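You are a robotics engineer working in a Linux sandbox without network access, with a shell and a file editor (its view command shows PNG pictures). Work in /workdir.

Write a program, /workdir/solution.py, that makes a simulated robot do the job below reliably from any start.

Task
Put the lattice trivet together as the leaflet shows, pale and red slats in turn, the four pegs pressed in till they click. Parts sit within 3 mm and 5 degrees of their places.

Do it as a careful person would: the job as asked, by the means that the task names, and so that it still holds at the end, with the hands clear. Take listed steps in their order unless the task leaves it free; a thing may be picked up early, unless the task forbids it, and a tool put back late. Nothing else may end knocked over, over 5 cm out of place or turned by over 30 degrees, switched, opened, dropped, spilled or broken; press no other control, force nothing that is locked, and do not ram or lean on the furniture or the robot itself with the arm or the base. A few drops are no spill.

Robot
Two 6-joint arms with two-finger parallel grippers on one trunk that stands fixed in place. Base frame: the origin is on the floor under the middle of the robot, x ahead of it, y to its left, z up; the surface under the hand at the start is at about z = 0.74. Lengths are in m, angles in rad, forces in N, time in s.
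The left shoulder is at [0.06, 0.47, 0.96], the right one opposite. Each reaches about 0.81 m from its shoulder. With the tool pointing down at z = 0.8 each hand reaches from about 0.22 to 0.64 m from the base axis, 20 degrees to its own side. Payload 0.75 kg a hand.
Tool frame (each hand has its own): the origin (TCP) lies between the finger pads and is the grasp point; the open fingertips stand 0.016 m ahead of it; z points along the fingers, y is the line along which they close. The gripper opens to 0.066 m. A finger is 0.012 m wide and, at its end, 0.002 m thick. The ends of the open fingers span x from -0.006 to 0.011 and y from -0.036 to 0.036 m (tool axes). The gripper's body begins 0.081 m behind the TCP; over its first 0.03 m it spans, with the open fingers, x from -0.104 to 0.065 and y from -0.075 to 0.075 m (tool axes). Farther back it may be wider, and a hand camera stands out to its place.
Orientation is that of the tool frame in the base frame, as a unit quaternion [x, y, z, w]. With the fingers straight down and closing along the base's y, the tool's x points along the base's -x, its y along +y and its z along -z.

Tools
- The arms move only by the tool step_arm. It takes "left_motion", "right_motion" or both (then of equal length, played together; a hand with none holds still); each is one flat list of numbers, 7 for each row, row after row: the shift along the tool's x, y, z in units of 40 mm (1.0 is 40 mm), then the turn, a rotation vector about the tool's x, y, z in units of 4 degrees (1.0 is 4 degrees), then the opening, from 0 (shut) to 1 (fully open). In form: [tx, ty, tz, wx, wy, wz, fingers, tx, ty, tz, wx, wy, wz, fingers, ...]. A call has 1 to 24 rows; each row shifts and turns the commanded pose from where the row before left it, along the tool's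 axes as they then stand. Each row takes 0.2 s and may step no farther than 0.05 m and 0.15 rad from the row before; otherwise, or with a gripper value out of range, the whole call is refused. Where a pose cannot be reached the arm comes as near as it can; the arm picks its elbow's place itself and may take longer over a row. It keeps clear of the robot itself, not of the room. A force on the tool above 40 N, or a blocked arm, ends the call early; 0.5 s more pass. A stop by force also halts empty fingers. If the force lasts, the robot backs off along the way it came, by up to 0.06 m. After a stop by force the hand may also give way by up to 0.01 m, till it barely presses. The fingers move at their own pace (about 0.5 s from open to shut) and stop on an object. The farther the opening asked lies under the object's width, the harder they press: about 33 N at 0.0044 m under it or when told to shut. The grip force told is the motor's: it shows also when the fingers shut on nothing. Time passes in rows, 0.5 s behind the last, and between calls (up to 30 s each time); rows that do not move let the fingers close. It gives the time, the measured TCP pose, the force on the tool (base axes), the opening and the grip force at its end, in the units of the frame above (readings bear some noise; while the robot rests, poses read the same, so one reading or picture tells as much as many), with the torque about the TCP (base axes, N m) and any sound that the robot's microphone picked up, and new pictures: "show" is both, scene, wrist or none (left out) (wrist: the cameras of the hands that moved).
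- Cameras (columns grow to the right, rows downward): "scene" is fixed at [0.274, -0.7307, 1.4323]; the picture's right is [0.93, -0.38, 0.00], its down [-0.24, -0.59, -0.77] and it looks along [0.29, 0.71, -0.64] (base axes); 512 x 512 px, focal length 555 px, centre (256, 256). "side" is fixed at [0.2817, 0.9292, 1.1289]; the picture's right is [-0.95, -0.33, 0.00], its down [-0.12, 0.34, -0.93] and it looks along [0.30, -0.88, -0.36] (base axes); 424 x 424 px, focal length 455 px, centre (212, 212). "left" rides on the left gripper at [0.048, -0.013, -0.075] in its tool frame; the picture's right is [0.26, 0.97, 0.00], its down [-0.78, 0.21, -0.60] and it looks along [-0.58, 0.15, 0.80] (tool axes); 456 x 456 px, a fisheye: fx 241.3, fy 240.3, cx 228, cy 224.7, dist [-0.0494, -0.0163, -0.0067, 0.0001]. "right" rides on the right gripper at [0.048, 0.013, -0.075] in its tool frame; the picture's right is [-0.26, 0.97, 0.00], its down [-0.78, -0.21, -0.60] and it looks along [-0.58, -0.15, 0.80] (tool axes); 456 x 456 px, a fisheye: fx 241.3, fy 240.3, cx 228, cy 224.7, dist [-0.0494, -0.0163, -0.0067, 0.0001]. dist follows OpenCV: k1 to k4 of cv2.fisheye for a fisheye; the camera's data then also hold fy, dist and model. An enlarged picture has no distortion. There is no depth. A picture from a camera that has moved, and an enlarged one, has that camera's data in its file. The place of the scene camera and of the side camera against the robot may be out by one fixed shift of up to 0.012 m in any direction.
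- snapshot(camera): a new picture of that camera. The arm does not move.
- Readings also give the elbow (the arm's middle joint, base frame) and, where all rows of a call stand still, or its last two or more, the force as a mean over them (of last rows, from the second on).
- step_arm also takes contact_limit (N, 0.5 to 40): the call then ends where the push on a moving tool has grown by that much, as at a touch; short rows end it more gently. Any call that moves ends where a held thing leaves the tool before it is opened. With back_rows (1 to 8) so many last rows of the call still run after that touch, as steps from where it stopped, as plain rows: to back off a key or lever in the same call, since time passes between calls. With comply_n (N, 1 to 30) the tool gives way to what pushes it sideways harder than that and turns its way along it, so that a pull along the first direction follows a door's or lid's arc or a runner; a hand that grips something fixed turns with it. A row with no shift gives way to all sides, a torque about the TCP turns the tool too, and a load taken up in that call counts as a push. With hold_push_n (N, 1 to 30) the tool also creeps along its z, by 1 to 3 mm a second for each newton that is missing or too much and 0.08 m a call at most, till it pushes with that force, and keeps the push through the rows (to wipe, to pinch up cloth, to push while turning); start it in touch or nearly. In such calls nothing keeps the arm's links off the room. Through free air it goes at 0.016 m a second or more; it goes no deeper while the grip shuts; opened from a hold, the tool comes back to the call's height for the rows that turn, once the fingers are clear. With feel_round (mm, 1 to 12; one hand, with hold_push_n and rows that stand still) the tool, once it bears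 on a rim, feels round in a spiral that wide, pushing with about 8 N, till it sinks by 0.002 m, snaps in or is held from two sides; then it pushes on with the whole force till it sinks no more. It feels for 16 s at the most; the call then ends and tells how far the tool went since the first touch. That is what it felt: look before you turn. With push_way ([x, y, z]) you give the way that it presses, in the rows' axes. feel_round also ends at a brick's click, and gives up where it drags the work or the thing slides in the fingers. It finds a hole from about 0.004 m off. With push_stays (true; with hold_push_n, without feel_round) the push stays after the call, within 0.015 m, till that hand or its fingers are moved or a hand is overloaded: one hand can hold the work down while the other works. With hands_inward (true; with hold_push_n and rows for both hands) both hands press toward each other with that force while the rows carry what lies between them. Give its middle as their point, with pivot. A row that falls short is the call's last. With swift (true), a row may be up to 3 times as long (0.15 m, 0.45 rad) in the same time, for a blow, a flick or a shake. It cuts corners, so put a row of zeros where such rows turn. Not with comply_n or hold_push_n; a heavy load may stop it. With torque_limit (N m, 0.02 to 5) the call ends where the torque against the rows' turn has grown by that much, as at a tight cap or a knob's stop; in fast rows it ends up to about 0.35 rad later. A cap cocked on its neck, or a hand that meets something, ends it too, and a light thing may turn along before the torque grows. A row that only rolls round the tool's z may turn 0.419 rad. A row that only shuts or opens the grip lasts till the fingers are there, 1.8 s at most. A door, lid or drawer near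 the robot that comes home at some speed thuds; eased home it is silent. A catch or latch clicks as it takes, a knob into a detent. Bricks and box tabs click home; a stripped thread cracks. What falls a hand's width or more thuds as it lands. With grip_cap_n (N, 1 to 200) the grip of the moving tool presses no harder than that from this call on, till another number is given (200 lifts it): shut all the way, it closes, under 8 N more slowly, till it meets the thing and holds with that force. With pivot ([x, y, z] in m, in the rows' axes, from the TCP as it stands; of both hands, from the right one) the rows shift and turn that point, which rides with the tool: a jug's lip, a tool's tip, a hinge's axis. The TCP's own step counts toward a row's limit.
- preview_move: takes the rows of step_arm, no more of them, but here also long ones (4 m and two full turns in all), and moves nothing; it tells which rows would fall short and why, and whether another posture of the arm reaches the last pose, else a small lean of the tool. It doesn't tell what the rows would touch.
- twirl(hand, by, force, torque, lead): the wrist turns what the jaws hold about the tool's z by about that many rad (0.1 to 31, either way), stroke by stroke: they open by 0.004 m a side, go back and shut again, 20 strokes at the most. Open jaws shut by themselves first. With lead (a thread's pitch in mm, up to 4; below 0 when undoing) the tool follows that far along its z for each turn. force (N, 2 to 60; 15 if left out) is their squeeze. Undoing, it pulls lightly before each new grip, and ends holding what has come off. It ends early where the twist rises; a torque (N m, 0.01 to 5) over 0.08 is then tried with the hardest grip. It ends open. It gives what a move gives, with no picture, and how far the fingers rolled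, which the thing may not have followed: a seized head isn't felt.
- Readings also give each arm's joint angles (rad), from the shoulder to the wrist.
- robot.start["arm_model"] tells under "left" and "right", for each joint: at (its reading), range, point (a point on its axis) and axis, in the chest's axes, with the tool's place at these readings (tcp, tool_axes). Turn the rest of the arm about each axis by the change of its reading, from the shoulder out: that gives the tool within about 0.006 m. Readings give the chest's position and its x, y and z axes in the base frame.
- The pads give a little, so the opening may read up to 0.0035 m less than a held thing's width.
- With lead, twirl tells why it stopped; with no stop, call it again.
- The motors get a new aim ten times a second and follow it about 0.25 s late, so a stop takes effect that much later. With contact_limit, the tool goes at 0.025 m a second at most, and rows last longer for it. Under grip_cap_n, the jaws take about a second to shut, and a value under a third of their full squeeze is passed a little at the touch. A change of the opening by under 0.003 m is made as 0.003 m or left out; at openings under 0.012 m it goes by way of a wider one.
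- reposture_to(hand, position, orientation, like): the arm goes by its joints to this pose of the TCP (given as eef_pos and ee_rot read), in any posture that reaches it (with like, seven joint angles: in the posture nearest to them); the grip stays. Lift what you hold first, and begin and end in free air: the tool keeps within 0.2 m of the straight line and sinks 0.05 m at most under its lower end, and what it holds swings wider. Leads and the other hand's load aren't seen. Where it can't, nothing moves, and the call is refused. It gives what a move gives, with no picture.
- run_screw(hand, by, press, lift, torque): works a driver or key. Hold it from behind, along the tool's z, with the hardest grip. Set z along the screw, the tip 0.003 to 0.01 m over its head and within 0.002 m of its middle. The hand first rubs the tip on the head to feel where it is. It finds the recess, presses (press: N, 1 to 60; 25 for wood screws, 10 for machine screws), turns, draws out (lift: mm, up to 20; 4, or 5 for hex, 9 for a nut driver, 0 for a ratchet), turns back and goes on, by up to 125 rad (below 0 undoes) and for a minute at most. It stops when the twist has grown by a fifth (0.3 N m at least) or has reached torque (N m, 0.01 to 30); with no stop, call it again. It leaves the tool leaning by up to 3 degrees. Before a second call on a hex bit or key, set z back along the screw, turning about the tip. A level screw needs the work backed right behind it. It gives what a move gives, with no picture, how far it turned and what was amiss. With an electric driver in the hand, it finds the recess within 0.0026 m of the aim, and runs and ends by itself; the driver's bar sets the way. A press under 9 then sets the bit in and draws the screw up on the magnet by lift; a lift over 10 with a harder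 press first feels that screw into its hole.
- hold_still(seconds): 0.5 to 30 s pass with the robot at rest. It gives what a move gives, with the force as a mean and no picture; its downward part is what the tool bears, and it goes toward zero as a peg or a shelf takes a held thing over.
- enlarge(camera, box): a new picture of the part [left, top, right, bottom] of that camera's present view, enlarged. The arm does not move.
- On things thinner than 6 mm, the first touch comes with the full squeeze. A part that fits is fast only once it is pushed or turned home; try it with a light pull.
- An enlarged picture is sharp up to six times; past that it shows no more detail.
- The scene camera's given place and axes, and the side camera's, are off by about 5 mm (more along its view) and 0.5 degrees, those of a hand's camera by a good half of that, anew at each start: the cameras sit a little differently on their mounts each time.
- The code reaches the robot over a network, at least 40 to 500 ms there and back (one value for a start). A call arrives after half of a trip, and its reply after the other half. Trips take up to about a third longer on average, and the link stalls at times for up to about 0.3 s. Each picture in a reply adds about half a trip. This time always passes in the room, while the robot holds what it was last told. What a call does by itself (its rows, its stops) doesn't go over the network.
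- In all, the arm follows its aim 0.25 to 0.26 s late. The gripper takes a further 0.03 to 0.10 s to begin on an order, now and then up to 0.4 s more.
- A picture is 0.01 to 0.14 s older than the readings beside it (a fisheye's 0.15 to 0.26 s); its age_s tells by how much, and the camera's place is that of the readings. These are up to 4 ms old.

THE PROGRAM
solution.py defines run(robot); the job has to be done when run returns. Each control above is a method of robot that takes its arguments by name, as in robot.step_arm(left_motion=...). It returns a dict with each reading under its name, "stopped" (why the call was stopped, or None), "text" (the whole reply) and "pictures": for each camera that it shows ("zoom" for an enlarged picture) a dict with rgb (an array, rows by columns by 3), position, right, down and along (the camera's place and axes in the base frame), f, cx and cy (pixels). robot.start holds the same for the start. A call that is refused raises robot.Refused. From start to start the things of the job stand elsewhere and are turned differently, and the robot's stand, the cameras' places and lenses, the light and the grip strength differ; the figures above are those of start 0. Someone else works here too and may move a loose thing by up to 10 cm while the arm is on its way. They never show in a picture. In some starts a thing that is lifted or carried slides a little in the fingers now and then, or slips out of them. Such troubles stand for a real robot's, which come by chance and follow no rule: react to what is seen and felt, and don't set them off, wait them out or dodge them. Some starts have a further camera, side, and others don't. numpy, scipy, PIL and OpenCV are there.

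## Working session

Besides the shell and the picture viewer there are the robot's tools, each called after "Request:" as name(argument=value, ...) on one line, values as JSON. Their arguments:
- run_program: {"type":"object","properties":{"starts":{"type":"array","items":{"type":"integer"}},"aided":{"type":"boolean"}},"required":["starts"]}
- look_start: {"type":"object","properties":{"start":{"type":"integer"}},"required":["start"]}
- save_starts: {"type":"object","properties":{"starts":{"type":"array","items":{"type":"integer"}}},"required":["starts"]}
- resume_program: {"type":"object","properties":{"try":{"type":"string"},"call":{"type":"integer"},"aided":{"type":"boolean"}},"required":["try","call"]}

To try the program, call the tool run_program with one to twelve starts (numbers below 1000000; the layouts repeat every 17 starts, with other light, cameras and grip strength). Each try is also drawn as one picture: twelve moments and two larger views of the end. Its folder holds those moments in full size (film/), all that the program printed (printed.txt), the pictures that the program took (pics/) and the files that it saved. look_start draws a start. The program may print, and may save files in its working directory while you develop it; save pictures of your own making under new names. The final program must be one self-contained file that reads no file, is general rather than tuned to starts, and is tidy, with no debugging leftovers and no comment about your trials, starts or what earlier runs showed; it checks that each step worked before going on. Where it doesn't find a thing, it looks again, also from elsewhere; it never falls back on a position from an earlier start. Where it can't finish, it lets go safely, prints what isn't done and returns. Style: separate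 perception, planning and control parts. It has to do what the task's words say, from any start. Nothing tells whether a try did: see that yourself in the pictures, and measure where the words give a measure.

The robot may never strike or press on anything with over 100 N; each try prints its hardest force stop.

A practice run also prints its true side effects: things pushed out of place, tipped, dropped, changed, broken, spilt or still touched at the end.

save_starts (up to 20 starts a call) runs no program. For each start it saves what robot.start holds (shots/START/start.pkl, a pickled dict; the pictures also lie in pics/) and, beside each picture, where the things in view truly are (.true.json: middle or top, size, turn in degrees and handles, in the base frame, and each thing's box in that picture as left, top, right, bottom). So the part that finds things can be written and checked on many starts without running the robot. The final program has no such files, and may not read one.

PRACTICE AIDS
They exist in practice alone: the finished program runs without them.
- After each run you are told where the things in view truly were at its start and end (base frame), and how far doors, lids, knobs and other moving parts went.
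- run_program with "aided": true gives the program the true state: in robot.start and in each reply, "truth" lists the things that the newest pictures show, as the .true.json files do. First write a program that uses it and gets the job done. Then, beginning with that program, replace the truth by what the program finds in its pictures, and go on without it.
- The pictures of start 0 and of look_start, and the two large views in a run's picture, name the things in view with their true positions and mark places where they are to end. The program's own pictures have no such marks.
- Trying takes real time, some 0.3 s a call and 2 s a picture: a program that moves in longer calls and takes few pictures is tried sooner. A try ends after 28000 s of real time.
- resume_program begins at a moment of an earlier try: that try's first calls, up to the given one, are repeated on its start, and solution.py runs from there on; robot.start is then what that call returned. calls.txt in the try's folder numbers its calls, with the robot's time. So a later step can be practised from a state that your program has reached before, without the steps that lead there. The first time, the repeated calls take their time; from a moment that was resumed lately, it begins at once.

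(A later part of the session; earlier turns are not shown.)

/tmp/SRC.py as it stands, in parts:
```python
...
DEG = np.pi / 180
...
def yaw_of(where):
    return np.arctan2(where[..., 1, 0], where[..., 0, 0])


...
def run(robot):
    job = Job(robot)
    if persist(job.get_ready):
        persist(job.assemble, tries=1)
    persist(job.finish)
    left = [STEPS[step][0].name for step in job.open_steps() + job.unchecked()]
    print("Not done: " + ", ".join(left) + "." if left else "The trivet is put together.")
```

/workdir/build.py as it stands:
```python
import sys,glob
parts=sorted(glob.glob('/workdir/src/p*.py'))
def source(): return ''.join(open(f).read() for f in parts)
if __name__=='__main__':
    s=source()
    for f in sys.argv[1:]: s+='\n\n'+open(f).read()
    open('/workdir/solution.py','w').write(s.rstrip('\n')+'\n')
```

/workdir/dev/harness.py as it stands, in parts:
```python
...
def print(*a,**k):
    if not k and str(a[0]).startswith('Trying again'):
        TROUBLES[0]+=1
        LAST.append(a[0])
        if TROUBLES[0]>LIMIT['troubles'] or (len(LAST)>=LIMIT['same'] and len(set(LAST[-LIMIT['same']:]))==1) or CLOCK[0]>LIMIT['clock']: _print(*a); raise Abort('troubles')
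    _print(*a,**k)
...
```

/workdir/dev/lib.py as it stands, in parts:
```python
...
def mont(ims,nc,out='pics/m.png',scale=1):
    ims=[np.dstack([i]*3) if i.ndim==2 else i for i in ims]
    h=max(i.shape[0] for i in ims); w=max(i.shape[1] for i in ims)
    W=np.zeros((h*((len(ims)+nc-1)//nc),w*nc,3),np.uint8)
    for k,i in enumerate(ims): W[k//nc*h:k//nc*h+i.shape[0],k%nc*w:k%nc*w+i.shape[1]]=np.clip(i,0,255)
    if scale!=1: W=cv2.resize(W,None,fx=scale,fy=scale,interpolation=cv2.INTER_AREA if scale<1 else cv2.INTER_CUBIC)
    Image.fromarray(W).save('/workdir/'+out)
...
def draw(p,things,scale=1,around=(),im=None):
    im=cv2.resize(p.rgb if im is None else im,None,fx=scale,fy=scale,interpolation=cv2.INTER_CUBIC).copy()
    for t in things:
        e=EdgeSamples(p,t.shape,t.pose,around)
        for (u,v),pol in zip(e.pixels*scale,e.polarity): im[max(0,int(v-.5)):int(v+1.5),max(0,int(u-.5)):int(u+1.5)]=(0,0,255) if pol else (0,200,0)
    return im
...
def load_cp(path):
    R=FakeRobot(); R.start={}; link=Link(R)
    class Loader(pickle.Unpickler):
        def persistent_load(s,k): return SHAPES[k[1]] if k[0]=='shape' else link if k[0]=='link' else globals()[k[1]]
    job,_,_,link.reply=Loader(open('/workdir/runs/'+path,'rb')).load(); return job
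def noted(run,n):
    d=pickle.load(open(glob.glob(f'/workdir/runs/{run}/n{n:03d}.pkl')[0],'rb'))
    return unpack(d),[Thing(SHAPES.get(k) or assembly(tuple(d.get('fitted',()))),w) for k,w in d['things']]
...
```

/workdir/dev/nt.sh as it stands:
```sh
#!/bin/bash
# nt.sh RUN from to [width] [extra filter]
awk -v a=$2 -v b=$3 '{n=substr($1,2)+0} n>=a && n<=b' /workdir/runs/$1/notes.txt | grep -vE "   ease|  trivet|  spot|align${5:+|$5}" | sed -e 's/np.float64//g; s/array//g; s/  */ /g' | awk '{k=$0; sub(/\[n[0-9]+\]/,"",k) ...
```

```bash
cd /workdir; grep -B7 "TROUBLE the fingers" runs/045_start37/notes.txt | grep -E "PICK|ease|close_on|gap|reply" | sed 's/  */ /g' | cut -c1-150; echo; grep -B7 "TROUBLE the fingers" runs/045_start41/notes.txt | grep -E "PICK|ease|close_on|gap|reply" | sed 's/  */ /g'| cut -c1-150; cd dev; cat > sh.py <<'EOF'
from lib import *
# sh.py RUN n n ... : whole pictures
ims=[]
for a in sys.argv[1:]:
    if '_' in a: run=a; continue
    raw=a.endswith('r'); n=int(a.rstrip('r')); p,T=noted(run,n)
    im=draw(p,[] if raw else T,1); cv2.putText(im,run.split('start')[1]+':'+str(n),(5,20),0,.6,(255,255,255),2); ims.append(im)
mont(ims,min(3,len(ims)))
EOF
python3 sh.py 045_start41 137 139 144 147 045_start37 145 147
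```

```text
#427 PICK red slat right [ 407.1 -160.6 743.2] 0.351 0.026 0.026 1.018 [25. -0. 12.5]
#432 ease [ 0.6 -0.1 0.4] [-1.9 -0.2 -1.3 2.6 1.1 -1. ] [-1 1 1 -1 -1 -1]
#433 reply ['stopped in row 10 (right hand): touch']
#433 close_on [-1.9 6.8 -1.6 1. 0.2 -8.5] stopped in row 10 (right hand): the force on the tool changed by as much as was asked; the commanded pose no
#443 PICK red slat right [ 405.5 -160.3 746.9] 0.344 0.026 0.026 0.760 [-20. -0. 12.5]
#448 ease [-0.4 -0.4 -0.6] [-1. 0.6 1.6 2.8 -0.9 -4.8] [-1 1 1 -1 -1 1]
#449 reply ['stopped in row 11 (right hand): touch']
#449 close_on [ 1.2 0.5 5.9 -0.6 -0.5 -8.5] stopped in row 11 (right hand): the force on the tool changed by as much as was asked; the commanded pose 
#458 PICK red slat right [ 404.9 -160.5 746.4] 0.533 0.026 0.026 17.803 [25.1 -0. 6.6]
#464 ease [ 0.4 -0.2 0. ] [-0.1 -1.1 1.5 -1.8 -2.9 1.6] [ 1 1 1 1 -1 -1]
#465 reply ['stopped in row 10 (right hand): touch']
#465 close_on [ 0.4 3.1 2.9 0.2 0.1 -9.3] stopped in row 10 (right hand): the force on the tool changed by as much as was asked; the commanded pose no
#514 PICK red slat right [ 405.6 -160.7 745.6] 0.548 0.026 0.026 17.835 [-17.7 -0. 20.5]
#519 ease [-0.1 -0.1 -0.3] [ 1.6 2. -2.2 -3.4 4.9 7. ] [-1 1 -1 -1 -1 1]
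#520 reply ['stopped in row 11 (right hand): touch']
#520 close_on [-1.2 -2.1 5.5 -0.7 1.2 -6.9] stopped in row 11 (right hand): the force on the tool changed by as much as was asked; the commanded pose 
#650 PICK peg left [727.1 390.9 751. ] 2.188 0.018 0.025 30.314 [ 2.5 -0. 9. ]
#655 ease [ 0.1 1. -1. ] [-0.1 1.2 1.3 -4.6 -3.1 4.7] [-1 1 -1 1 -1 -1]
#657 ease [3.2 0.5 6.8] [-0.5 -7.1 -5.3 -3.2 -0.8 8.5] [ 1 1 1 -1 -1 1]
#657 close_on [ -3.8 -12.7 -5.6 -5.9 1.2 -4.4] None

#619 PICK peg left [499.1 340.4 751.2] 0.268 0.018 0.018 18.600 [ 2.5 -0. 9. ]
#624 ease [ 2.7 -5.8 20.2] [ 9.6 -36.6 -10.8 2.6 29.7 -14.9] [-1 1 1 -1 -1 1]
#625 reply ['stopped in row 10 (left hand): the force on the tool passed its limit at 43 N (the readings are from after the stop); the commanded pose 
#625 close_on [ 23.1 16.9 13.3 -0.3 -1.2 -39.8] stopped in row 10 (left hand): the force on the tool passed its limit at 43 N (the readings are from a
#640 PICK peg left [545.6 345.8 751.8] 0.913 0.018 0.018 22.101 [ 2.5 -0. 11. ]
#646 ease [0.1 0.5 0.5] [ 0.7 0. -2.7 -3. 7.4 2.5] [-1 1 -1 -1 -1 1]
#648 ease [5.7 4.2 7.7] [-11.8 -13.9 -1.6 -5.2 -5.5 12.8] [ 1 1 1 -1 -1 1]
#648 close_on [-16.7 9.3 -22.2 8.5 3.8 -4.7] None
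#657 PICK peg left [550.4 340.5 751.3] 1.199 0.018 0.018 23.683 [ 2.5 -0. 13. ]
#662 ease [-0.5 0.3 0.7] [-1. -2.5 0.8 8. 2.6 -8. ] [-1 1 -1 -1 -1 1]
#664 ease [4.4 4. 3.1] [ -8.4 -2.7 -4.4 -16. -2.3 25.6] [ 1 1 1 -1 -1 1]
#664 close_on [ 7.4 -10.8 -20.1 -6.4 -1.8 -0.9] None
#718 PICK peg left [499.3 340.4 751.2] 2.274 0.018 0.018 18.508 [ 2.5 -0. 9. ]
#723 ease [1.7 0.6 3.4] [-3.3 -5.5 -4. 2.3 4.6 -6.1] [-1 1 1 -1 -1 1]
#725 ease [3.7 5. 6.6] [ -8.6 -13.2 0.1 -11.8 4.9 -7.2] [ 1 1 1 1 -1 1]
#725 close_on [11.3 -3.7 1. -5.9 -4.7 -5. ] None
```

View /workdir/pics/m.png

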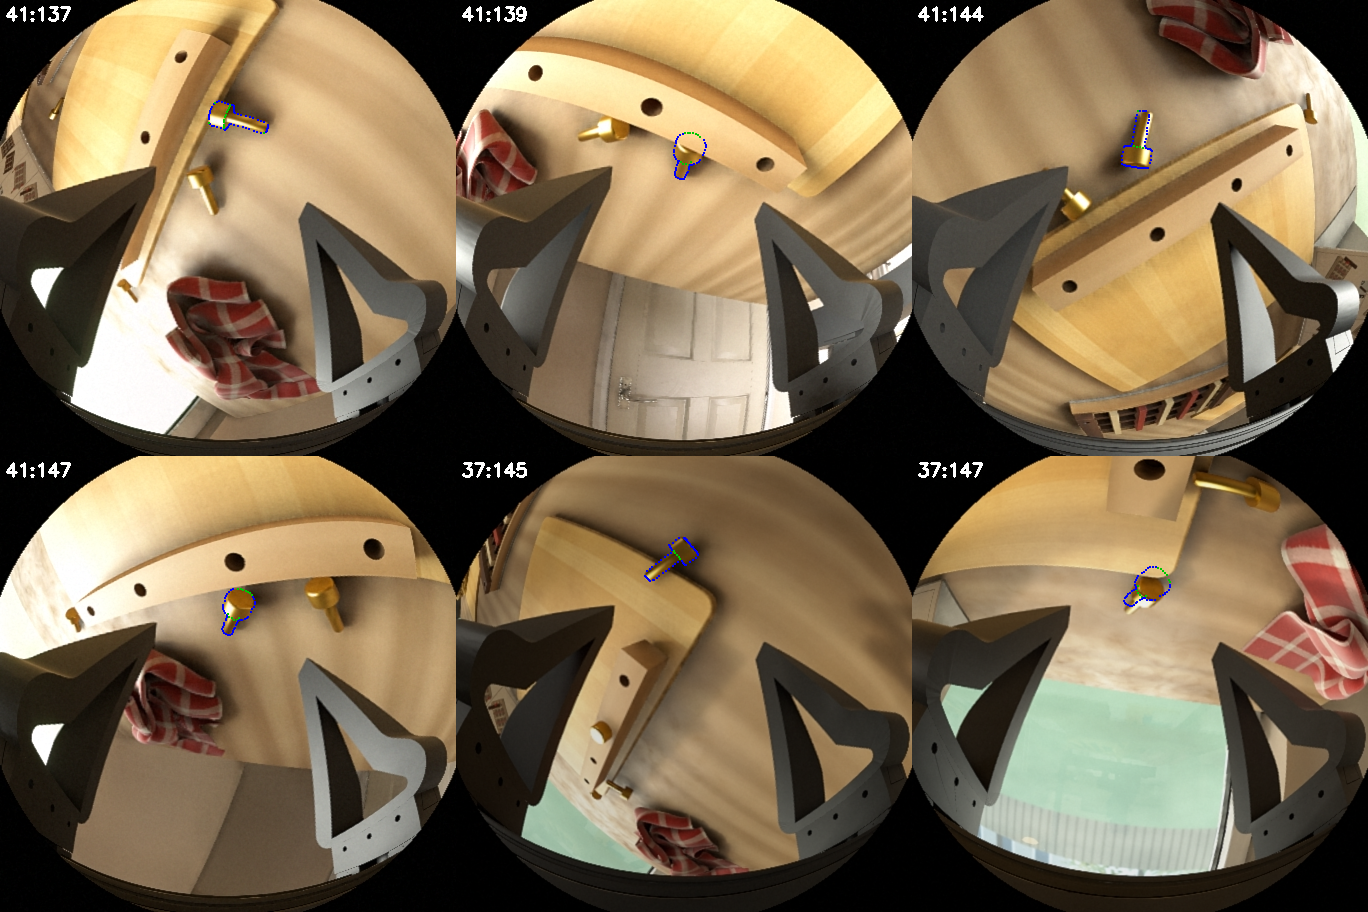

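```bash
cd /workdir/dev; cat > fx.py <<'EOF'
from lib import *
import os
# fx.py RUN n n ... : whole pictures with the scene's fixtures (last checkpoint before)
ims=[]
for a in sys.argv[1:]:
    if '_' in a: run=a; continue
    n=int(a); p,T=noted(run,n)
    line=[l for l in open(f'../runs/{run}/notes.txt') if f'[n{n:03d}]' in l]
    c=int(line[0].split()[0][1:]) if line else 0
    cps=sorted(int(f[3:-4]) for f in os.listdir(f'../runs/{run}') if f.startswith('cp_'))
    job=load_cp(f'{run}/cp_{max([x for x in cps if x<=c] or cps[:1])}.pkl'); sc=job.scene
    print(run,n,[(f.shape.name,(f.position*1000).round(),round(yaw_of(f.pose)/DEG),round(f.match,2)) for f in sc.fixtures[:3]])
    im=draw(p,T+sc.fixtures[:3]+[sc.frame],1); cv2.putText(im,run.split('start')[1]+':'+str(n),(5,20),0,.6,(255,255,255),2); ims.append(im)
mont(ims,min(3,len(ims)))
EOF
grep -E "pick red" ../runs/045_start37/notes.txt | cut -c1-100; python3 fx.py 045_start41 137 139 144 045_start37 147 93 96; sed -n 36,130p ../src/p2x_find.py
```

```text
#397 [n083] pick red slat 0.859 0.743 0.557 [-1.5  0.4  9.7  2.3  2.4 -0.7]
#430 [n093] pick red slat 0.925 0.741 0.824 [-1.2  5.8 11.9  1.8  2.5  0.2]
#446 [n096] pick red slat 0.882 0.721 0.870 [-0.4  1.  -2.4 -0.   1.3 -0.6]
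#462 [n099] pick red slat 0.935 0.777 0.739 [ 0.8 -1.1  2.   0.3  0.4  0.3]
#517 [n115] pick red slat 0.741 0.675 0.786 [-0.2 -1.1 -5.   0.8  0.8  0. ]
#535 [n118] pick red slat 0.906 0.770 0.821 [ 0.4  0.4  5.4 -0.2  0.3  0.3]
045_start41 137 [('board', array([ 536., -391.,  740.]), 2, np.float64(0.64)), ('board', array([554., 198., 740.]), 0, np.float64(0.5)), ('peg holder', array([553., 296., 750.]), 0, np.float64(0.77))]
045_start41 139 [('board', array([ 536., -391.,  740.]), 2, np.float64(0.64)), ('board', array([554., 198., 740.]), 0, np.float64(0.5)), ('peg holder', array([553., 296., 750.]), 0, np.float64(0.77))]
045_start41 144 [('board', array([ 536., -391.,  740.]), 2, np.float64(0.64)), ('board', array([554., 198., 740.]), 0, np.float64(0.5)), ('peg holder', array([553., 296., 750.]), 0, np.float64(0.77))]
045_start37 147 [('board', array([ 555., -300.,  740.]), 0, np.float64(0.5)), ('board', array([547., 291., 740.]), -2, np.float64(0.4)), ('peg holder', array([552., 389., 750.]), -2, np.float64(0.55))]
045_start37 93 [('board', array([ 555., -300.,  740.]), 0, np.float64(0.5)), ('board', array([547., 291., 740.]), -2, np.float64(0.4)), ('peg holder', array([552., 389., 750.]), -2, np.float64(0.55))]
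045_start37 96 [('board', array([ 555., -300.,  740.]), 0, np.float64(0.5)), ('board', array([547., 291., 740.]), -2, np.float64(0.4)), ('peg holder', array([552., 389., 750.]), -2, np.float64(0.55))]
def best_views(pictures, points, count=3):
    """The pictures that show points most fully and from nearest by."""
    merits = [picture.shows(points).mean() ** 2 / norm(picture.pose[:3, 3] - points.mean(0)) ** 2 for picture in pictures]
    return [pictures[i] for i in np.argsort(merits)[::-1][:count] if merits[i] > 0.2 * max(merits)]


def find_table(colours, holds):
    """The cells of the map that belong to the table."""
    bare = (np.ptp(colours, axis=2) < 0.16) & (colours.mean(2) > -0.8) & (holds > 0)
    outline = cv2.convexHull(max(blobs(bare, 0.02), key=cv2.contourArea))
    return cv2.fillConvexPoly(np.zeros(MAP_SHAPE, np.uint8), outline, 1) > 0


def find_cloths(colours, holds):
    """Wide patches of strong colour, as heaps that rise towards their middle and reach into what is unseen."""
    vivid = cv2.morphologyEx(np.uint8((colours[..., 0] - colours[..., 1:].min(2) > 0.28) & (holds > 0)),
                             cv2.MORPH_CLOSE, disc(0.03))
    cloths = []
    for outline in blobs(vivid, 0.036):
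        if cv2.contourArea(outline) * MAP_CELL ** 2 > 0.004:
            patch = cv2.fillPoly(np.zeros(MAP_SHAPE, np.uint8), [outline], 1)
            patch |= cv2.dilate(patch, disc(0.06)) & np.uint8(~colours.any(2))
            cv2.fillConvexPoly(patch, cv2.convexHull(cv2.findNonZero(patch)), 1)
            inward, boxes = cv2.distanceTransform(patch, cv2.DIST_L2, 5) * MAP_CELL, []
            for inset, height in CLOTH_LAYERS:
                spots = MAP_CORNER + np.argwhere(inward > inset) * MAP_CELL
                strips = np.array_split(spots, 5) if len(spots) > 50 else []
                boxes += [[[*strip.min(0), 0], [*strip.max(0), height]] for strip in strips]
            cloths.append(Thing(Shape("cloth", "cloth", boxes), shift(TABLE * Z)))
    return cloths


def find_leaflet(colours, holds, boards):
    """The leaflet beyond the boards, from the white band along its foot."""
    middle, points = np.mean([board.position for board in boards], 0), map_points(TABLE)
    beyond = (points[..., 0] > middle[0] + 0.11) & (np.abs(points[..., 1] - middle[1]) < 0.235)
    cue, yaws = np.clip(cue_of(colours, "grey"), 0, 0.25), np.arange(84, 97, 2) * DEG
    feet = find_outline(cue, holds * beyond, [[(0, 0.21, 0.015)]], 0.02, yaws, 0.0, 1, 0.1)
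    return [Thing(LEAFLET, flat_pose(x, middle[1], TABLE, yaw - np.pi / 2) @ shift(-0.02 * X) @ spin(Y, LEAFLET_LEAN))
            for x, _, yaw in feet]


def find_boards(pictures):
    colours, holds = from_above(pictures, TABLE + 0.008)
    cue, yaws = np.clip(cue_of(colours, "wood"), -0.03, 0.12), np.arange(-30, 31, 1.5) * DEG
    x, y, yaw = combinations(np.arange(-10, 11) * 0.003, np.arange(-10, 11) * 0.003, np.arange(-3, 4) * 0.012)
    slips, boards = flat_pose(x, y, 0, yaw), []
    for x, y, yaw in find_outline(cue, holds, [[(0, *BOARD.size[:2] / 2)]], 0.008, yaws, 0.02, 2, 0.2):
        guess = Thing(BOARD, flat_pose(x, y, TABLE, yaw))
        views = best_views(pictures, guess.points, 4)
        start = Thing(BOARD, best_pose(views, guess, guess.pose @ slips)[1])
        boards.append(fit_edges(views, start, 4, LEVEL_SPREAD, by_material=False))
    return boards


def find_holder(pictures, boards):
    """The peg holder along the outer side of one of the boards."""
    x, y, yaw = combinations(np.arange(-16, 17) * 0.002, np.arange(-4, 5) * 0.002, np.arange(-2, 3) * 0.015)
    fits = []
    for board in boards:
        guess = Thing(HOLDER, board.pose @ shift([0, np.sign(board.position[1]) * HOLDER_OFFSET, BOARD_THICKNESS]))
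        views = best_views(pictures, guess.points)
        fits += [fit_edges(views, Thing(HOLDER, start), 2, LEVEL_SPREAD, by_material=False)
                 for start in likely_poses(views[0], guess, guess.pose @ flat_pose(x, y, 0, yaw), 3)]
    return max(fits, key=lambda fit: fit.match)


def find_fixtures(pictures):
    """The table's cells, and what stands on it apart from the trivet's parts: both boards first, then the holder."""
    boards, (colours, holds) = find_boards(pictures), from_above(pictures, TABLE + 0.008)
    if len(boards) < 2 or boards[0].position[1] * boards[1].position[1] > 0:
        raise Trouble("the boards with the parts are not in sight")
    stock = boards + [find_holder(pictures, boards)]
    beside = holds * (ground(map_points(TABLE), stock) == TABLE)
    return find_table(colours, holds), stock + find_leaflet(colours, holds, boards) + find_cloths(colours, beside)


def board_match(pictures, board):
    """How well pictures bear out that a board lies where it did."""
    return max((fit_edges([picture], board, 6, (1e-4, 1e-4, 0.01, 0.003, 0.003, 0.001), by_material=False).match
                for picture in best_views(pictures, board.points, 4)), default=0)


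def follow_boards(pictures, scene):
    """Notes where boards lie that are better seen in another place; tells whether any are."""
    boards, moved = scene.fixtures[:2], False
    for found in find_boards(pictures):
        board = min(boards, key=lambda board: norm(found.position - board.position))
        if norm(found.points - board.points).max() > 0.01 and board_match(pictures, found) > board_match(pictures, board) + 0.1:
            board.pose, moved = found.pose, True
    if moved:
        scene.fixtures[2] = find_holder(pictures, boards)
    return moved
```

View /workdir/pics/m.png

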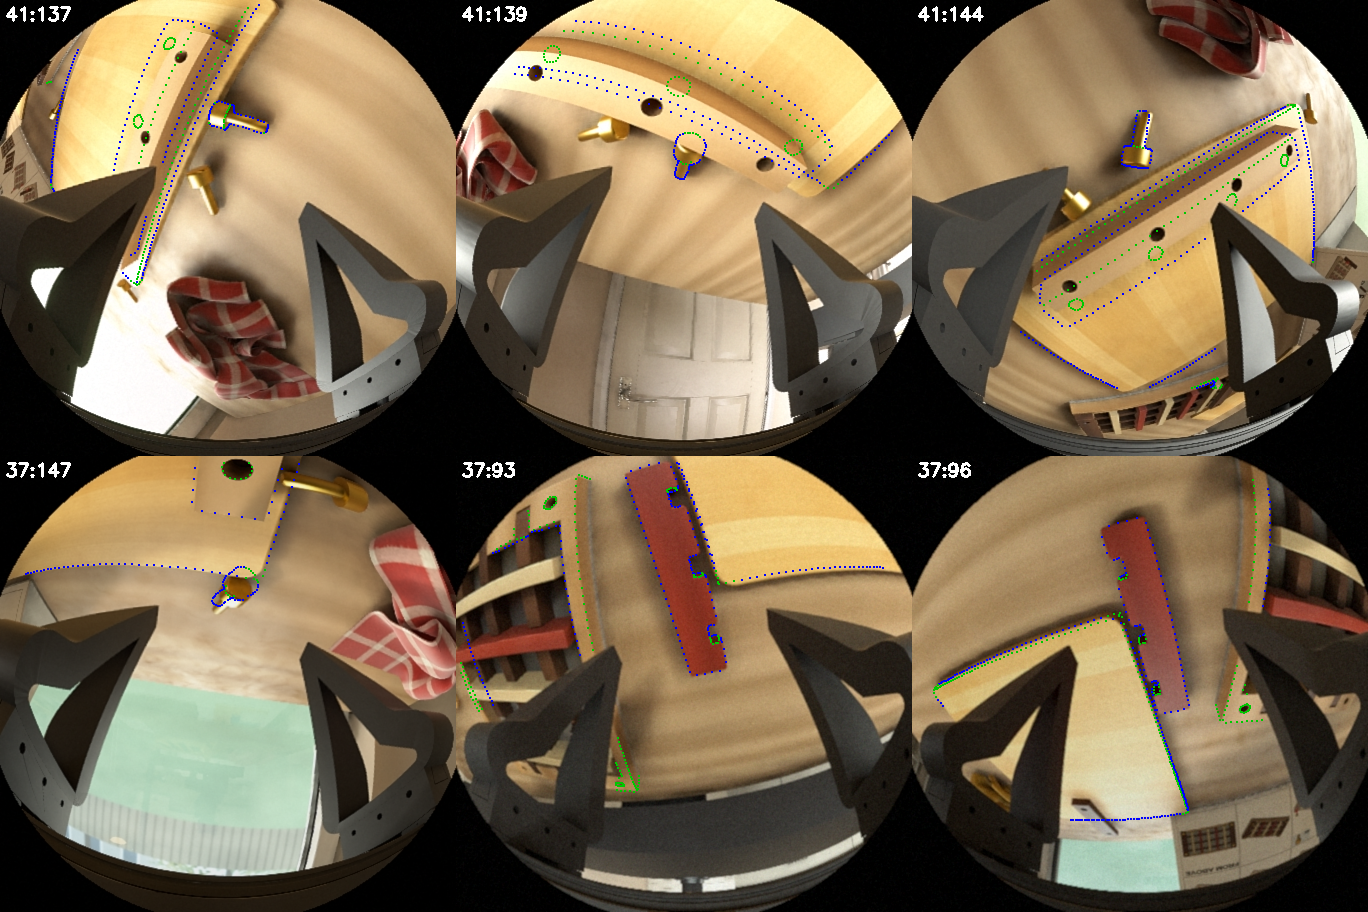

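```bash
cd /workdir; dev/nt.sh 045_start38 560 1400 135 "stage|sight|turned|boards|drags|close_on|load|hole|over|push|checkpoint|gap|offer|closely" | awk '/PICK peg/{f=1} f' | head -150
```

```text
#596 PICK peg left [544.8 450.3 751.1] 0.275 0.018 0.018 18.678 [ 2.5 -0. 9. ]
#599 [n133] pick peg 0.849 0.793 0.826 [ 7.7 -4.8 -1.5 1.3 -0.4 -0.2]
#606 fit peg 10 0.141 left 59.411
#611 [n138] frame 0.680 0.454 [ 0.9 -2.4 -1. -0. -0.5 -0.2]
#616 aim [ 3. -7.8 6. ] [-0.2 -1.4] [ 2.6 -7. -0.7]
#622 aim [-0.6 -1.5 6.5] [ 0.1 -0.9] [ 3. -8.5 -0.4]
#625 bar [-0.9 1.5 -5.8] [-3.2 3.3 3. ]
#628 probe [ 1. -0.9 4.8] [ 0. -0. -0.] [ 1.3 1.8 10.1]
#629 probe [ 0.7 -0.6 4.9] [ 0. -0. -0.] [ 2.9 -2.6 -0.8]
#633 probe [ 2. -3.3 4.8] [ 1.2 -2.5 -0. ] [ 3.4 -1.7 11. ]
#634 probe [ 1.7 -3.2 4.9] [ 1.2 -2.5 -0. ] [ 3.9 -2.9 -0.5]
#638 probe [0. 3.1 4.8] [-1.2 2.5 0. ] [ 1.5 -1.1 10.7]
#640 probe [-0.8 2.2 4.6] [-1.2 2.5 0. ] [ 4.5 -2.5 -2.4]
#644 probe [ 1.7 -1.4 4.4] [ 0.6 -1.3 -0. ] [ 2.2 -3.9 11.9]
#646 probe [ 1.6 -1.2 4.2] [ 0.6 -1.3 -0. ] [ 5. -3.4 -0.2]
#650 probe [-0.7 2.5 4.1] [-0.6 1.3 0. ] [ 0.7 -0.4 9.8]
#652 probe [-0.9 1.3 3.7] [-0.6 1.3 0. ] [ 4.5 -3.4 -1.9]
#659 [n143] frame 0.512 0.339 [-0.6 -1.8 0.1 0.1 -0.3 -0.3]
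#659 press left 0.109
#662 reply ['stopped in row 6 (left hand): touch']
#662 touch [-0. -2. 14.6] [ 0.6 -2.4 0.2]
#679 [n144] frame 0.524 0.336 [-0.3 -2.4 -2.1 -0. 0. 0.1]
#679 press left 0.136
#682 reply ['stopped in row 5 (left hand): touch']
#682 touch [ 1. -1.4 14.7] [ 0.1 -2.5 2.2]
#696 TROUBLE the peg does not click in 
#702 [n145] search [223. 91.9 760. ] 0.050 [('peg', ([217., 102., 796.]), 13, 0.8, 0.73)]
#708 [n147] search [223. 91.9 760. ] 0.140 [('peg', ([217., 102., 796.]), 7, 0.77, 0.72)]
#714 [n149] seat 8 0.619 0.751 [ 16.3 0.1 -105.6 0.9 6.3 -1.2]
#720 [n151] seat 8 0.276 0.781 [-15.8 -26.3 -7.8 -0.3 3.7 -0.7]
#726 [n153] search [217.1 101.9 760. ] 0.045 [('peg', ([217., 102., 797.]), 15, 0.8, 0.73)]
#726 PICK peg right [216.8 101.7 796.7] 0.109 0.018 0.018 15.336 [ 2.5 -0. 9. ]
#730 [n155] pick peg 0.830 0.743 0.688 [-13. 25.6 22.6 -0.5 0.3 -0.9]
#738 fit peg 12 0.094 right 6.860
#742 [n160] frame 0.725 0.445 [ 2.1 7.4 2.6 -2.2 0.9 -0.6]
#750 aim [-1.8 0.6 5.6] [0.3 0.2] [-0.2 0.4 -0.9]
#754 bar [ 0.7 0.6 -5.6] [0.4 1.5 2.5]
#757 probe [1.1 0.8 7.6] [0. 0. 0.] [1.1 3.9 5. ]
#759 probe [-1.6 -1.2 7.2] [0. 0. 0.] [4.1 3.8 1.8]
#763 probe [ 2.3 -0. 4.9] [2.8 0. 0. ] [ 3.6 3.7 11.9]
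#770 [n163] frame 0.674 0.425 [ 2.4 4.5 -2.1 0.4 0.5 -0.6]
#770 press right 0.293
#773 reply ['stopped in row 5 (right hand): touch']
#773 touch [ 2.7 1.3 17.9] [-1.7 -1.6 -1. ]
#789 [n164] frame 0.683 0.419 [ 0.8 2.9 2.5 -0.3 -0.4 0.2]
#789 press right 0.174
#792 reply ['stopped in row 5 (right hand): touch']
#792 touch [ 2.5 2.8 18. ] [-0.7 -1.5 -1.2]
#805 TROUBLE the peg does not click in 
#811 [n165] search [ 334.8 -140.9 760. ] 0.050 [('peg', ([ 334., -141., 797.]), 7, 0.81, 0.79)]
#818 [n167] search [ 334.8 -140.9 760. ] 0.140 [('peg', ([ 334., -142., 797.]), 11, 0.86, 0.84)]
#825 [n169] seat 9 0.758 0.876 [ 20. 5. -36.6 3.6 -2.2 0.7]
#831 [n171] search [ 333.6 -141.8 760. ] 0.045 [('peg', ([ 334., -141., 797.]), 9, 0.79, 0.8)]
#831 PICK peg right [ 333.8 -141.4 796.5] 0.007 0.018 0.018 4.355 [ 2.5 -0. 9. ]
#834 [n173] pick peg 0.867 0.708 0.578 [-5.7 -6.7 22.3 -0.1 0.1 -0.6]
#842 fit peg 13 0.038 right 5.314
#847 [n178] frame 0.470 0.305 [ 2. 1.9 -1.7 0.7 -0.2 0.5]
#854 aim [-0.3 0.4 7.2] [ 0.1 -0.5] [-0.1 0.2 -0.9]
#859 bar [-0.6 0.5 -6.8] [0.7 1.6 2.1]
#862 probe [-0.2 -0.4 6.8] [0. 0. 0.] [3.5 2.4 7.7]
#864 probe [-2.2 -1.2 2.9] [0. 0. 0.] [ 9.3 8.8 -2.1]
#871 [n181] frame 0.610 0.334 [ 2.2 2.7 -4.7 0.2 -0.6 0. ]
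#871 press right 5.092
#874 reply ['stopped in row 6 (right hand): touch']
#874 touch [-0.1 1.3 13.4] [-2.3 -1.5 0.3]
#890 [n182] frame 0.680 0.356 [ 0.6 2.4 -0.6 0.4 -0.3 0.7]
#890 press right 0.144
#893 reply ['stopped in row 9 (right hand): touch']
#893 touch [0.5 0.5 5.4] [-1.3 -2.7 0.3]
#897 reply ['heard: snap']
#906 [n183] seat 9 0.706 0.604 [17.1 3.8 -7.3 -0.5 0.6 -0.1]
#913 [n185] search [581.9 468.7 760. ] 0.045 [('peg', ([582., 468., 751.]), 79, 0.9, 0.84)]
#913 PICK peg left [581.7 468. 751. ] 0.231 0.018 0.018 10.350 [ 2.5 -0. 9. ]
#916 [n187] pick peg 0.917 0.910 0.805 [ 1.2 -10.7 -0.3 0.8 -0.2 0.3]
#959 fit peg 10 0.043 left 48.846
#964 [n202] frame 0.477 0.099 [ 0.7 0.5 -12.8 1. -1.5 -0.5]
#971 aim [ 4. -10.7 7.3] [-1.2 -0.1] [ 3.6 -9.4 -0. ]
#977 aim [-1.1 1.1 5. ] [-3.4 0.2] [ 3.6 -9.4 0.5]
#980 aim [-0.1 -0.6 5.9] [ 2.5 -1.2] [ 3.2 -9.8 0.5]
#983 bar [ 0.3 0.9 -6.5] [-0.1 -0.7 1.6]
#986 probe [-1. -1.6 4.9] [ 0. -0. -0.] [ 5.2 -7.5 12. ]
#988 probe [0.7 0.3 4.7] [ 0. -0. -0.] [ 6.3 -6.7 0.4]
#992 probe [-1.3 -2.9 3.8] [ 1.2 -2.5 -0.1] [ 4.9 -9.2 10.7]
#994 probe [-0.7 -1.8 3.7] [ 1.2 -2.5 -0.1] [ 4.9 -9.1 -0.5]
#1001 [n209] frame 0.490 0.336 [-1.9 -6. 9.7 -0.6 0.7 -0.1]
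#1001 press left 0.362
#1004 reply ['stopped in row 6 (left hand): touch']
#1004 touch [ 0.4 -3.1 15.1] [ 1. -2.6 3.5]
#1018 [n210] frame 0.473 0.325 [-1.4 -2.5 -0.8 -0.4 -0.1 0.3]
#1018 press left 0.165
#1021 reply ['stopped in row 11 (left hand): touch']
#1021 touch [ 1.9 -2.5 3.4] [ 0.9 -3. 0.9]
#1042 [n211] seat 8 0.488 0.766 [ -3.8 4.5 -111. -0.7 7.5 -1.4]
#1048 [n213] seat 8 0.477 0.760 [ 9.3 14.6 -113.8 0.3 7.5 -0.9]
#1055 [n215] seat 10 0.279 0.678 [-0.8 0.4 1. -1.7 -1.2 1.1]
#1061 [n217] seat 10 0.261 0.678 [ 1.9 0.1 2. -1.7 -1.5 1.3]
#1061 TROUBLE the peg does not lie in its place 
#1067 [n219] search [222.5 92.9 760. ] 0.050 [('peg', ([211., 110., 797.]), 13, 0.85, 0.81)]
#1073 [n221] search [222.5 92.9 760. ] 0.140 [('peg', ([211., 111., 796.]), 10, 0.86, 0.83)]
#1079 [n223] search [211. 110.9 760. ] 0.045 [('peg', ([211., 111., 797.]), 17, 0.84, 0.82)]
#1079 PICK peg left [210.9 110.8 796.5] 0.042 0.018 0.018 24.647 [ 2.5 -0. 9. ]
#1083 [n225] pick peg 0.780 0.804 0.682 [ 5.8 25.5 -7.6 0.2 -0.2 0.4]
#1090 fit peg 12 0.036 left 39.181
#1095 [n230] frame 0.722 0.212 [ 1.6 0.6 7.2 -0.7 0.4 1. ]
#1101 aim [ 1.1 -1.1 3.1] [-0.3 -1.2] [ 0.7 -0.5 -2.4]
#1106 bar [ 0.7 -1.7 -0.3] [ 1.9 -1.8 4.4]
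#1115 aim [-0.3 -0.6 4.9] [-0.2 -0. ] [ 0.1 -1. -1.8]
#1118 bar [-0. 0.5 -3.8] [-2.5 4. 1.3]
#1121 probe [-0.5 0.7 5.8] [ 0. -0. -0.] [ 3.1 -7.4 5.1]
#1123 probe [-0.7 1.6 1.8] [ 0. -0. -0.] [ 6.1 -15.6 -2.2]
#1130 [n237] frame 0.735 0.385 [-4.9 2.7 -1.4 -0.6 0.7 -0.9]
#1130 press right 0.319
#1133 reply ['stopped in row 6 (right hand): touch']
#1133 touch [-0.1 0.7 12.7] [-2.2 -2. -0.1]
#1138 reply ['heard: snap']
#1147 [n238] seat 9 0.627 0.547 [11.9 -4. -7.4 0.2 0.2 -0.2]
#1188 [n251] survey
#1188 [n252] locate (([339.3, 5.2, 764.5]), (-64.94093947824271), (0.6900234164879092))
#1188 found [('peg', 266, 494, 751, 78, 0.81)]
#1195 [n253] search [266.2 494.1 760. ] 0.045 [('peg', ([266., 494., 749.]), 78, 0.92, 0.88)]
#1195 PICK peg left [265.5 494.2 749.4] 0.458 0.018 0.018 42.411 [ 2.5 -0. 9. ]
#1198 [n255] pick peg 0.937 0.889 0.795 [13.2 -7.5 -2. -0.3 -0.6 0.5]
#1205 fit peg 10 0.045 left 36.390
#1209 [n260] frame 0.555 0.140 [-0.3 1.7 -1.5 0.3 -1.1 0.1]
#1216 aim [ 2.1 4.1 11.7] [-0.9 0. ] [1. 4.1 4.6]
#1220 aim [-1. -3.9 10.4] [-0.9 -0.6] [-0.5 -0.6 9.1]
#1226 aim [ 1.3 -0.4 7.5] [-1.1 -0.7] [-0.8 -0.7 8.8]
#1229 bar [ 0.2 -0.4 -4.9] [-2.2 5.3 5.6]
#1232 probe [-0.1 0. 7.6] [ 0. -0. -0.] [ 1.8 -3.7 8.1]
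#1234 probe [-0. 0.1 7.1] [ 0. -0. -0.] [ 5.8 -8.1 1.3]
#1238 probe [ 0.4 -0.4 6.3] [ 1.2 -2.5 -0. ] [ 0. 2.4 11.2]
#1240 probe [ 1.8 -1. 5.4] [ 1.2 -2.5 -0. ] [ 4.8 -2.8 2.3]
#1244 probe [-0.6 0.9 5.7] [-1.2 2.5 0. ] [ 3.1 -6.4 9.3]
#1246 probe [-0.5 1. 5.7] [-1.2 2.5 0. ] [ 4.8 -5.1 -0.8]
#1250 probe [ 0.2 -2.3 4.7] [ 0.6 -1.3 -0. ] [ 0.7 -4. 12.3]
#1252 probe [ 0.6 -2.1 4.9] [ 0.6 -1.3 -0. ] [ 1.2 -4.5 1.1]
#1256 probe [0.3 1.9 4.7] [-0.6 1.3 0. ] [ 4.6 -3.1 10.1]
#1258 probe [0.7 1.7 4.8] [-0.6 1.3 0. ] [ 4.4 -4.8 -1.1]
#1262 probe [ 2.3 -8.1 5. ] [ 2.1 -4.5 -0. ] [ 6.3 -10.2 10.3]
#1264 probe [ 3.9 -3.9 5.2] [ 2.1 -4.5 -0. ] [ 3. -3.5 -3.6]
#1268 probe [-2.4 6.3 5.1] [-2.1 4.5 0. ] [2.3 1.5 7.5]
#1270 probe [-1.9 5.7 5.3] [-2.1 4.5 0. ] [ 5.9 -5.6 -3.6]
#1275 fit peg 10 0.034 left 34.291
#1284 [n269] seat 8 0.205 0.869 [ 3.4 -5.4 -9. 2.5 -0.4 2.3]
#1292 [n271] seat 8 0.265 0.668 [ 8.9 -0.5 -93.5 -7.9 4.6 -1.2]
#1299 [n275] frame 0.210 0.139 [ 0.3 -0.2 40.7 -12.1 11.7 0.2]
#1304 [n276] locate (([376. , 40.5, 770.8]), (-83.19550941018842), (0.5976244426244849))
#1304 TROUBLE the frame has been moved 
#1318 [n277] search [460.2 301.1 760. ] 0.050 [('peg', ([461., 300., 759.]), 78, 0.67, 0.86)]
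#1324 [n279] seat 8 0.318 0.765 [-10.1 10.6 5.6 -0.7 1.5 -0.9]
```

```bash
cd /workdir; dev/nt.sh 045_start38 470 606 135 "stage|sight|turned|boards|drags|close_on|load|hole|over|checkpoint|gap|offer|closely|pick |frame|search" | tail -32;  echo; dev/nt.sh 045_start44 560 1400 135 "stage|sight|turned|boards|drags|close_on|load|checkpoint|gap|offer|closely|pick " | awk '/PICK peg/{c++} c>=3' | head -90
```

```text
#471 fit end bar 8 0.397 left 1.206
#479 down -0.641 1.379 [-0.6 -0.6 0.4]
#488 [n105] seat 8 0.709 0.695 [55.4 -5. -0.1 -0.1 0.6 -0.6]
#488 PICK end bar right [ 713. -325.9 755. ] 3.198 0.028 0.035 36.852 [-30.3 -0. 45.3]
#498 fit end bar 9 0.445 right 40.566
#506 down -0.455 0.445 [-1.1 1.6 -0. ]
#515 [n112] seat 9 0.704 0.689 [13.5 -2.5 2.3 -0. 1. -0.6]
#522 PICK peg left [437.4 190.4 760.3] 0.318 0.018 0.018 17.468 [ 2.5 -0. 9. ]
#532 fit peg 11 0.120 left 61.333
#542 aim [ 1.1 -0.3 5.7] [-0.4 0.2] [ 1.5 -0.3 0.9]
#544 bar [-1.4 0.7 -6.4] [-5.9 3. 2.4]
#547 probe [0.7 0. 6.4] [0. 0. 0.] [ 1.9 -1.1 7.1]
#549 probe [0.3 0.2 4.3] [0. 0. 0.] [ 7.1 -4.1 -3.5]
#557 press left 0.086
#560 reply ['stopped in row 9 (left hand): touch']
#560 touch [ 1.3 -2.4 10.7] [-2.2 0.9 0.3]
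#561 push 6 [5. 0.2 3.2] [-0.4 1.6 9.5] [ 1.2 -1.1 9.7]
#562 push 9 [5. 0.3 1.2] [-0.5 1.6 9.2] [ 1.7 -2. 13.1]
#563 push 12 [ 3. 0.3 -0.7] [-0.2 0.9 8. ] [ 2.3 -1.6 15.4]
#564 push 15 [ 1. 2.3 -0.8] [0.4 0.4 7.6] [ 1.4 -0.8 15.7]
#565 push 18 [1. 2.3 1.2] [0.2 0.3 7.5] [ 1.2 -1. 19. ]
#566 push 21 [ 3. -1.7 1.2] [-0.4 0.4 4.1] [ 4.5 -4.3 15.6]
#567 push 24 [ 0.9 -3.7 -2.8] [-0.5 0.3 1.6] [ 3.6 -2.3 18.8]
#568 reply ['heard: snap']
#568 push 27 [-1. -1.6 -4.8] [-0.2 -0.2 0.4] [ 5.5 -4.6 23. ]
#577 [n125] seat 8 0.575 0.787 [ 2.9 1.8 -61.2 0. 4.9 -1.1]
#583 [n127] seat 8 0.573 0.786 [ 27.5 -0.5 -60.2 -0.1 4.9 -0.4]
#596 PICK peg left [544.8 450.3 751.1] 0.275 0.018 0.018 18.678 [ 2.5 -0. 9. ]
#606 fit peg 10 0.141 left 59.411
```

```bash
cd /workdir; dev/nt.sh 045_start44 0 1400 135 "stage|sight|turned|boards|drags|close_on|load|checkpoint|gap|offer|closely|pick |push" | awk '/PICK peg/{c++} c>=1' | grep -vE "hole|over" | head -90; echo ====35; dev/nt.sh 045_start35 0 1400 135 "stage|sight|turned|boards|drags|close_on|load|checkpoint|gap|offer|closely|pick " | grep -E "fit peg|touch|push|snap|seat 1[0-3]" | tail -50
```

```text
#497 PICK peg left [457.8 463.7 749.1] 0.339 0.018 0.018 17.748 [ 2.5 -0. 9. ]
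#507 fit peg 11 0.096 left 59.994
#511 [n120] frame 0.644 0.283 [ 1.9 -1.3 8.1 -0.4 0.8 -0.2]
#518 aim [-1.3 -1. 5.1] [-1.2 0.4] [-1.7 0.2 -1.2]
#523 bar [ 1.2 -1.7 -0.8] [-4.2 4.3 9.3]
#530 aim [-4.4 -2.8 3.1] [-3.7 -1.7] [-4.4 -2.4 -2.6]
#536 aim [-0.4 0.6 6.3] [-1.3 -0.7] [-4.5 -2.5 -2.4]
#538 bar [ 0.9 -1. -6.2] [-3.7 3.8 1.7]
#541 probe [-0.7 -0. 6.8] [0. 0. 0.] [-1.5 -0.9 7.7]
#543 probe [0.5 0.2 3.2] [0. 0. 0.] [ 7.4 -6.8 -4.8]
#550 [n129] frame 0.649 0.402 [-1.8 -2.3 -6. 0.7 -0.5 -0. ]
#550 press left 0.171
#553 reply ['stopped in row 7 (left hand): touch']
#553 touch [ 0.4 -0.9 12.2] [-0.3 2.2 0.6]
#559 reply ['heard: snap']
#569 [n130] seat 8 0.601 0.642 [26.3 -3.1 10.8 -0.5 -1.3 -0.9]
#569 PICK peg left [551.1 489.9 749. ] 0.959 0.018 0.018 18.729 [ 2.5 -0. 13. ]
#614 fit peg 10 0.096 left 29.632
#619 [n147] frame 0.615 0.141 [-0.7 -1.9 -0.1 -0.9 -0.8 -1.5]
#627 aim [ 1.5 -0.3 5.5] [-0.8 -0.1] [ 0.3 -0.9 -2.8]
#630 bar [-1. 0.6 -6.7] [-0.8 4. 0.9]
#633 probe [-1.6 0.2 6.8] [ 0. -0. 0.] [-1.7 2.2 6. ]
#635 probe [-1. 0.5 6.2] [ 0. -0. 0.] [ 4.9 -11. -1.9]
#639 probe [3.1 0.3 0.4] [ 2.7 -0.7 0. ] [ 5.9 -12.8 4.4]
#646 [n150] frame 0.574 0.297 [-2.1 -1.2 0.4 1.8 0.2 2. ]
#646 press left 0.139
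#649 reply ['stopped in row 7 (left hand): touch']
#649 touch [ 0.5 -0.8 11. ] [-3. 4.1 -0.3]
#655 reply ['heard: snap']
#664 [n151] seat 8 0.525 0.792 [49.6 -1.1 -8.2 0. 0.3 0.2]
#670 [n153] search [527.5 372.3 760. ] 0.045 [('peg', ([528., 373., 759.]), 79, 0.88, 0.83)]
#677 [n155] search [662.9 462.2 760. ] 0.045 [('peg', ([663., 462., 749.]), 79, 0.78, 0.74)]
#677 PICK peg left [662.8 462.2 749.5] 1.477 0.008 0.008 16.595 [22.4 -0. 15.1]
#707 fit peg 12 0.021 right 30.030
#711 [n167] frame 0.614 0.404 [ 2.2 6.7 3.5 0.3 -0.2 0.1]
#717 aim [4.3 2.6 9.8] [0.4 1. ] [3.8 2.2 3.8]
#721 aim [1. 2.7 1.9] [0.3 1.2] [ 4.9 4.9 -0.3]
#724 aim [-0.8 -1.7 11. ] [0.3 1. ] [4.1 2.7 4.6]
#726 bar [ 1. 0.4 -4.3] [-2.9 -2.6 2.1]
#729 probe [-0.3 0.3 9.3] [0. 0. 0.] [1.8 1.7 9. ]
#731 probe [-1.2 -1.2 9.1] [0. 0. 0.] [ 7.7 5.1 -0.1]
#735 probe [ 3.1 -0.2 8.6] [2.8 0. 0. ] [ 2.2 1.4 10. ]
#737 probe [ 1.1 -1.7 8.4] [2.8 0. 0. ] [ 5.5 4.2 -1.6]
#741 probe [-2.8 0.6 7.6] [-1.4 2.4 0. ] [ 0. -1.1 11.5]
#743 probe [-2.6 1.8 7.5] [-1.4 2.4 0. ] [ 6.3 5.6 -0.4]
#747 probe [-2.3 -4.5 6.5] [-1.4 -2.4 0. ] [ 2. -0.6 9.2]
#754 [n174] frame 0.591 0.402 [ 5.9 8.6 1.8 -1.2 0.8 -1.6]
#754 press right 4.926
#757 reply ['stopped in row 5 (right hand): touch']
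#757 touch [ 2. 2.7 17.3] [1.8 2.1 2.2]
#774 [n175] frame 0.589 0.391 [ 3.8 5.5 0.4 -0.9 -0.9 -0.6]
#774 press right 4.944
#777 reply ['stopped in row 4 (right hand): touch']
#777 touch [ 0.3 0.5 19.3] [3.1 1.6 2.1]
#789 TROUBLE the peg does not click in 
#795 [n176] search [ 486.5 -114. 760. ] 0.050 [('peg', ([ 480., -122., 797.]), 2, 0.74, 0.85)]
#801 [n178] seat 9 0.390 0.683 [ 18.8 -70. 14. -0.1 0.7 -5.3]
#807 [n180] seat 9 0.395 0.727 [ 26.6 -76.1 17.9 -0.1 0.9 -5. ]
#807 TROUBLE the end bar does not lie in its place 
#814 [n182] search [503.3 -47.9 760. ] 0.050 []
#821 [n184] search [503.3 -47.9 760. ] 0.140 []
#861 [n197] survey
#861 [n198] locate (([377.8, -15.8, 763. ]), (-15.338616829143366), (0.6835263916303905))
#861 found [('peg', 528, 372, 759, 79, 0.73), ('peg', 480, -121, 796, 2, 0.62)]
#869 [n199] search [512.2 -7.8 760. ] 0.045 []
#877 [n201] search [362.5 333.8 760. ] 0.045 []
#914 [n214] survey
#914 [n215] locate (([379.4, -15.2, 764.4]), (-14.874673488569119), (0.7378719599126785))
#914 found [('peg', 528, 372, 759, 79, 0.73), ('peg', 480, -121, 796, 2, 0.62)]
#921 [n216] search [236.6 53.6 760. ] 0.045 []
#929 [n218] search [487.3 -12. 760. ] 0.045 []
#967 [n231] survey
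#967 [n232] locate None
#967 [n233] locate (([379. , -15.6, 764.9]), (-14.807444764003371), (0.7209248157584048))
#967 found [('peg', 528, 372, 759, 79, 0.73), ('peg', 480, -121, 796, 2, 0.62)]
#974 [n234] search [ 607.6 -416.4 760. ] 0.045 []
#981 [n236] search [ 376.6 -314.4 760. ] 0.045 []
#1020 [n249] survey
#1020 [n250] locate (([379.5, -15.9, 764.8]), (-15.113327815141774), (0.5750400662935746))
#1020 found [('peg', 528, 372, 759, 79, 0.73), ('peg', 480, -121, 796, 2, 0.62)]
#1027 [n251] search [ 611.6 -416.3 760. ] 0.045 []
#1034 [n253] search [243.4 26.5 760. ] 0.045 []
#1072 [n266] survey
#1072 [n267] locate (([379.5, -16.2, 765.3]), (-14.990059273401581), (0.7091466998172197))
#1072 found [('peg', 528, 372, 759, 79, 0.73), ('peg', 480, -121, 796, 2, 0.62)]
#1080 [n268] search [359.5 288.6 760. ] 0.045 []
#1087 [n270] search [601.6 173.4 760. ] 0.045 []
#1125 [n283] survey
#1125 [n284] locate (([379.6, -15.6, 765.1]), (-14.88243675316346), (0.6744848248669266))
#1125 found [('peg', 528, 372, 759, 79, 0.73), ('peg', 480, -121, 796, 2, 0.62)]
====35
#614 fit peg 11 0.078 left 60.332
#644 reply ['stopped in row 7 (left hand): touch']
#644 touch [ 1.4 -1.9 11.9] [-0.4 1. 1.8]
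#645 push 6 [ 4.1 -1.3 -0.4] [-0.8 0.8 10.9] [ 3.7 -4.8 9.1]
#646 push 9 [ 5.9 -3.5 -0.4] [-1. 1.7 10.7] [ 1. -1.7 13.1]
#647 push 12 [ 6.9 -15.7 1.8] [-1.8 2.3 6.4] [ 1.2 -1.2 9.4]
#648 reply ['heard: snap']
#648 push 15 [ 5. -11.6 -4.1] [-1.2 1.9 1.8] [ 2.8 -1.9 13.3]
#674 fit peg 13 0.183 left 60.163
#709 reply ['stopped in row 8 (right hand): touch']
#709 touch [ 1.3 0.7 12.9] [-2.8 -3.8 1.6]
#710 push 6 [ 2.2 -8.7 -0.3] [-1.4 -2.4 10.5] [ 0.6 -1.1 10.2]
#711 push 9 [-0.2 -5.3 -1.6] [-0.6 -1.5 10.4] [ 4.8 4.5 15.4]
#712 push 12 [ 1. -6.8 -1.6] [-0.7 -1.6 10.3] [-4.4 -4.6 15. ]
#713 push 15 [ 7.9 -6.5 2.2] [-0.1 -1. 10.2] [-2.3 -3.7 19. ]
#714 push 18 [ 6.6 -5. 2.2] [-0.6 -1.7 6.7] [ 4.7 3.2 19.7]
#715 push 21 [-0.3 -2.5 0.4] [-0.5 -1.5 4.7] [ 2.3 -1.1 22.2]
#716 push 24 [-0.3 -2.9 1.6] [-0.4 -1.3 4.2] [ 0.3 -1.3 25.1]
#717 push 27 [ 0.1 -2.5 -1.2] [-0.4 -1.4 4.1] [ 1.2 -1.2 27.7]
#718 push 30 [-0.3 -2.9 1.6] [-0.4 -1.4 4.1] [-5.3 -7.9 27.9]
#719 push 33 [ 1.3 -4.1 -1.2] [-0.4 -1.3 4. ] [-7.6 -9.1 29.2]
#720 push 36 [ 0.5 -4.4 3.2] [-0.4 -1.3 3.8] [-0.5 -3.6 35. ]
#735 [n151] seat 13 0.773 0.474 [ 5.6 3.8 0.2 -0.2 -0.5 2.5]
#773 fit peg 12 0.002 right 5.419
#802 reply ['stopped in row 9 (right hand): touch']
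#802 touch [ 1.5 1.3 11.9] [-0.2 -1. 1.3]
#803 push 6 [-5.2 6.1 2.5] [-1.4 -1.3 10.9] [-1.6 -2.4 8.5]
#804 push 9 [-4.4 4.2 2.5] [-0.9 -0.7 10.5] [ 4.4 2.9 11.9]
#805 push 12 [-5.5 1.6 -1.9] [-0.8 -0.6 10.2] [ 1.9 1.6 12. ]
#806 reply ['heard: snap']
#806 push 15 [ 3. 18.1 -1.8] [-2. -2.6 2.6] [ 0.2 -0.6 11.9]
#833 fit peg 10 0.002 left 0.759
#865 reply ['stopped in row 7 (left hand): touch']
#865 touch [ 0.4 -2.3 11.2] [-1.4 2.9 0.5]
#866 push 6 [-3.7 2. 8.5] [-1.1 1.2 10.8] [-0.8 -2. 9.1]
#867 push 9 [-6.7 -2.3 -1.3] [-1.5 1.5 9.9] [-1.3 -1.3 13.5]
#868 push 12 [-11.4 0.9 2.6] [-2.1 2. 8.5] [-2.3 2.5 15.4]
#869 push 15 [-5.5 1.9 2.6] [-1.7 0.5 8.2] [-1.9 0.8 18.5]
#870 reply ['heard: snap']
#870 push 18 [-11.4 1.1 2.9] [-1.4 0.9 2.1] [-1.4 -1.4 13. ]
```

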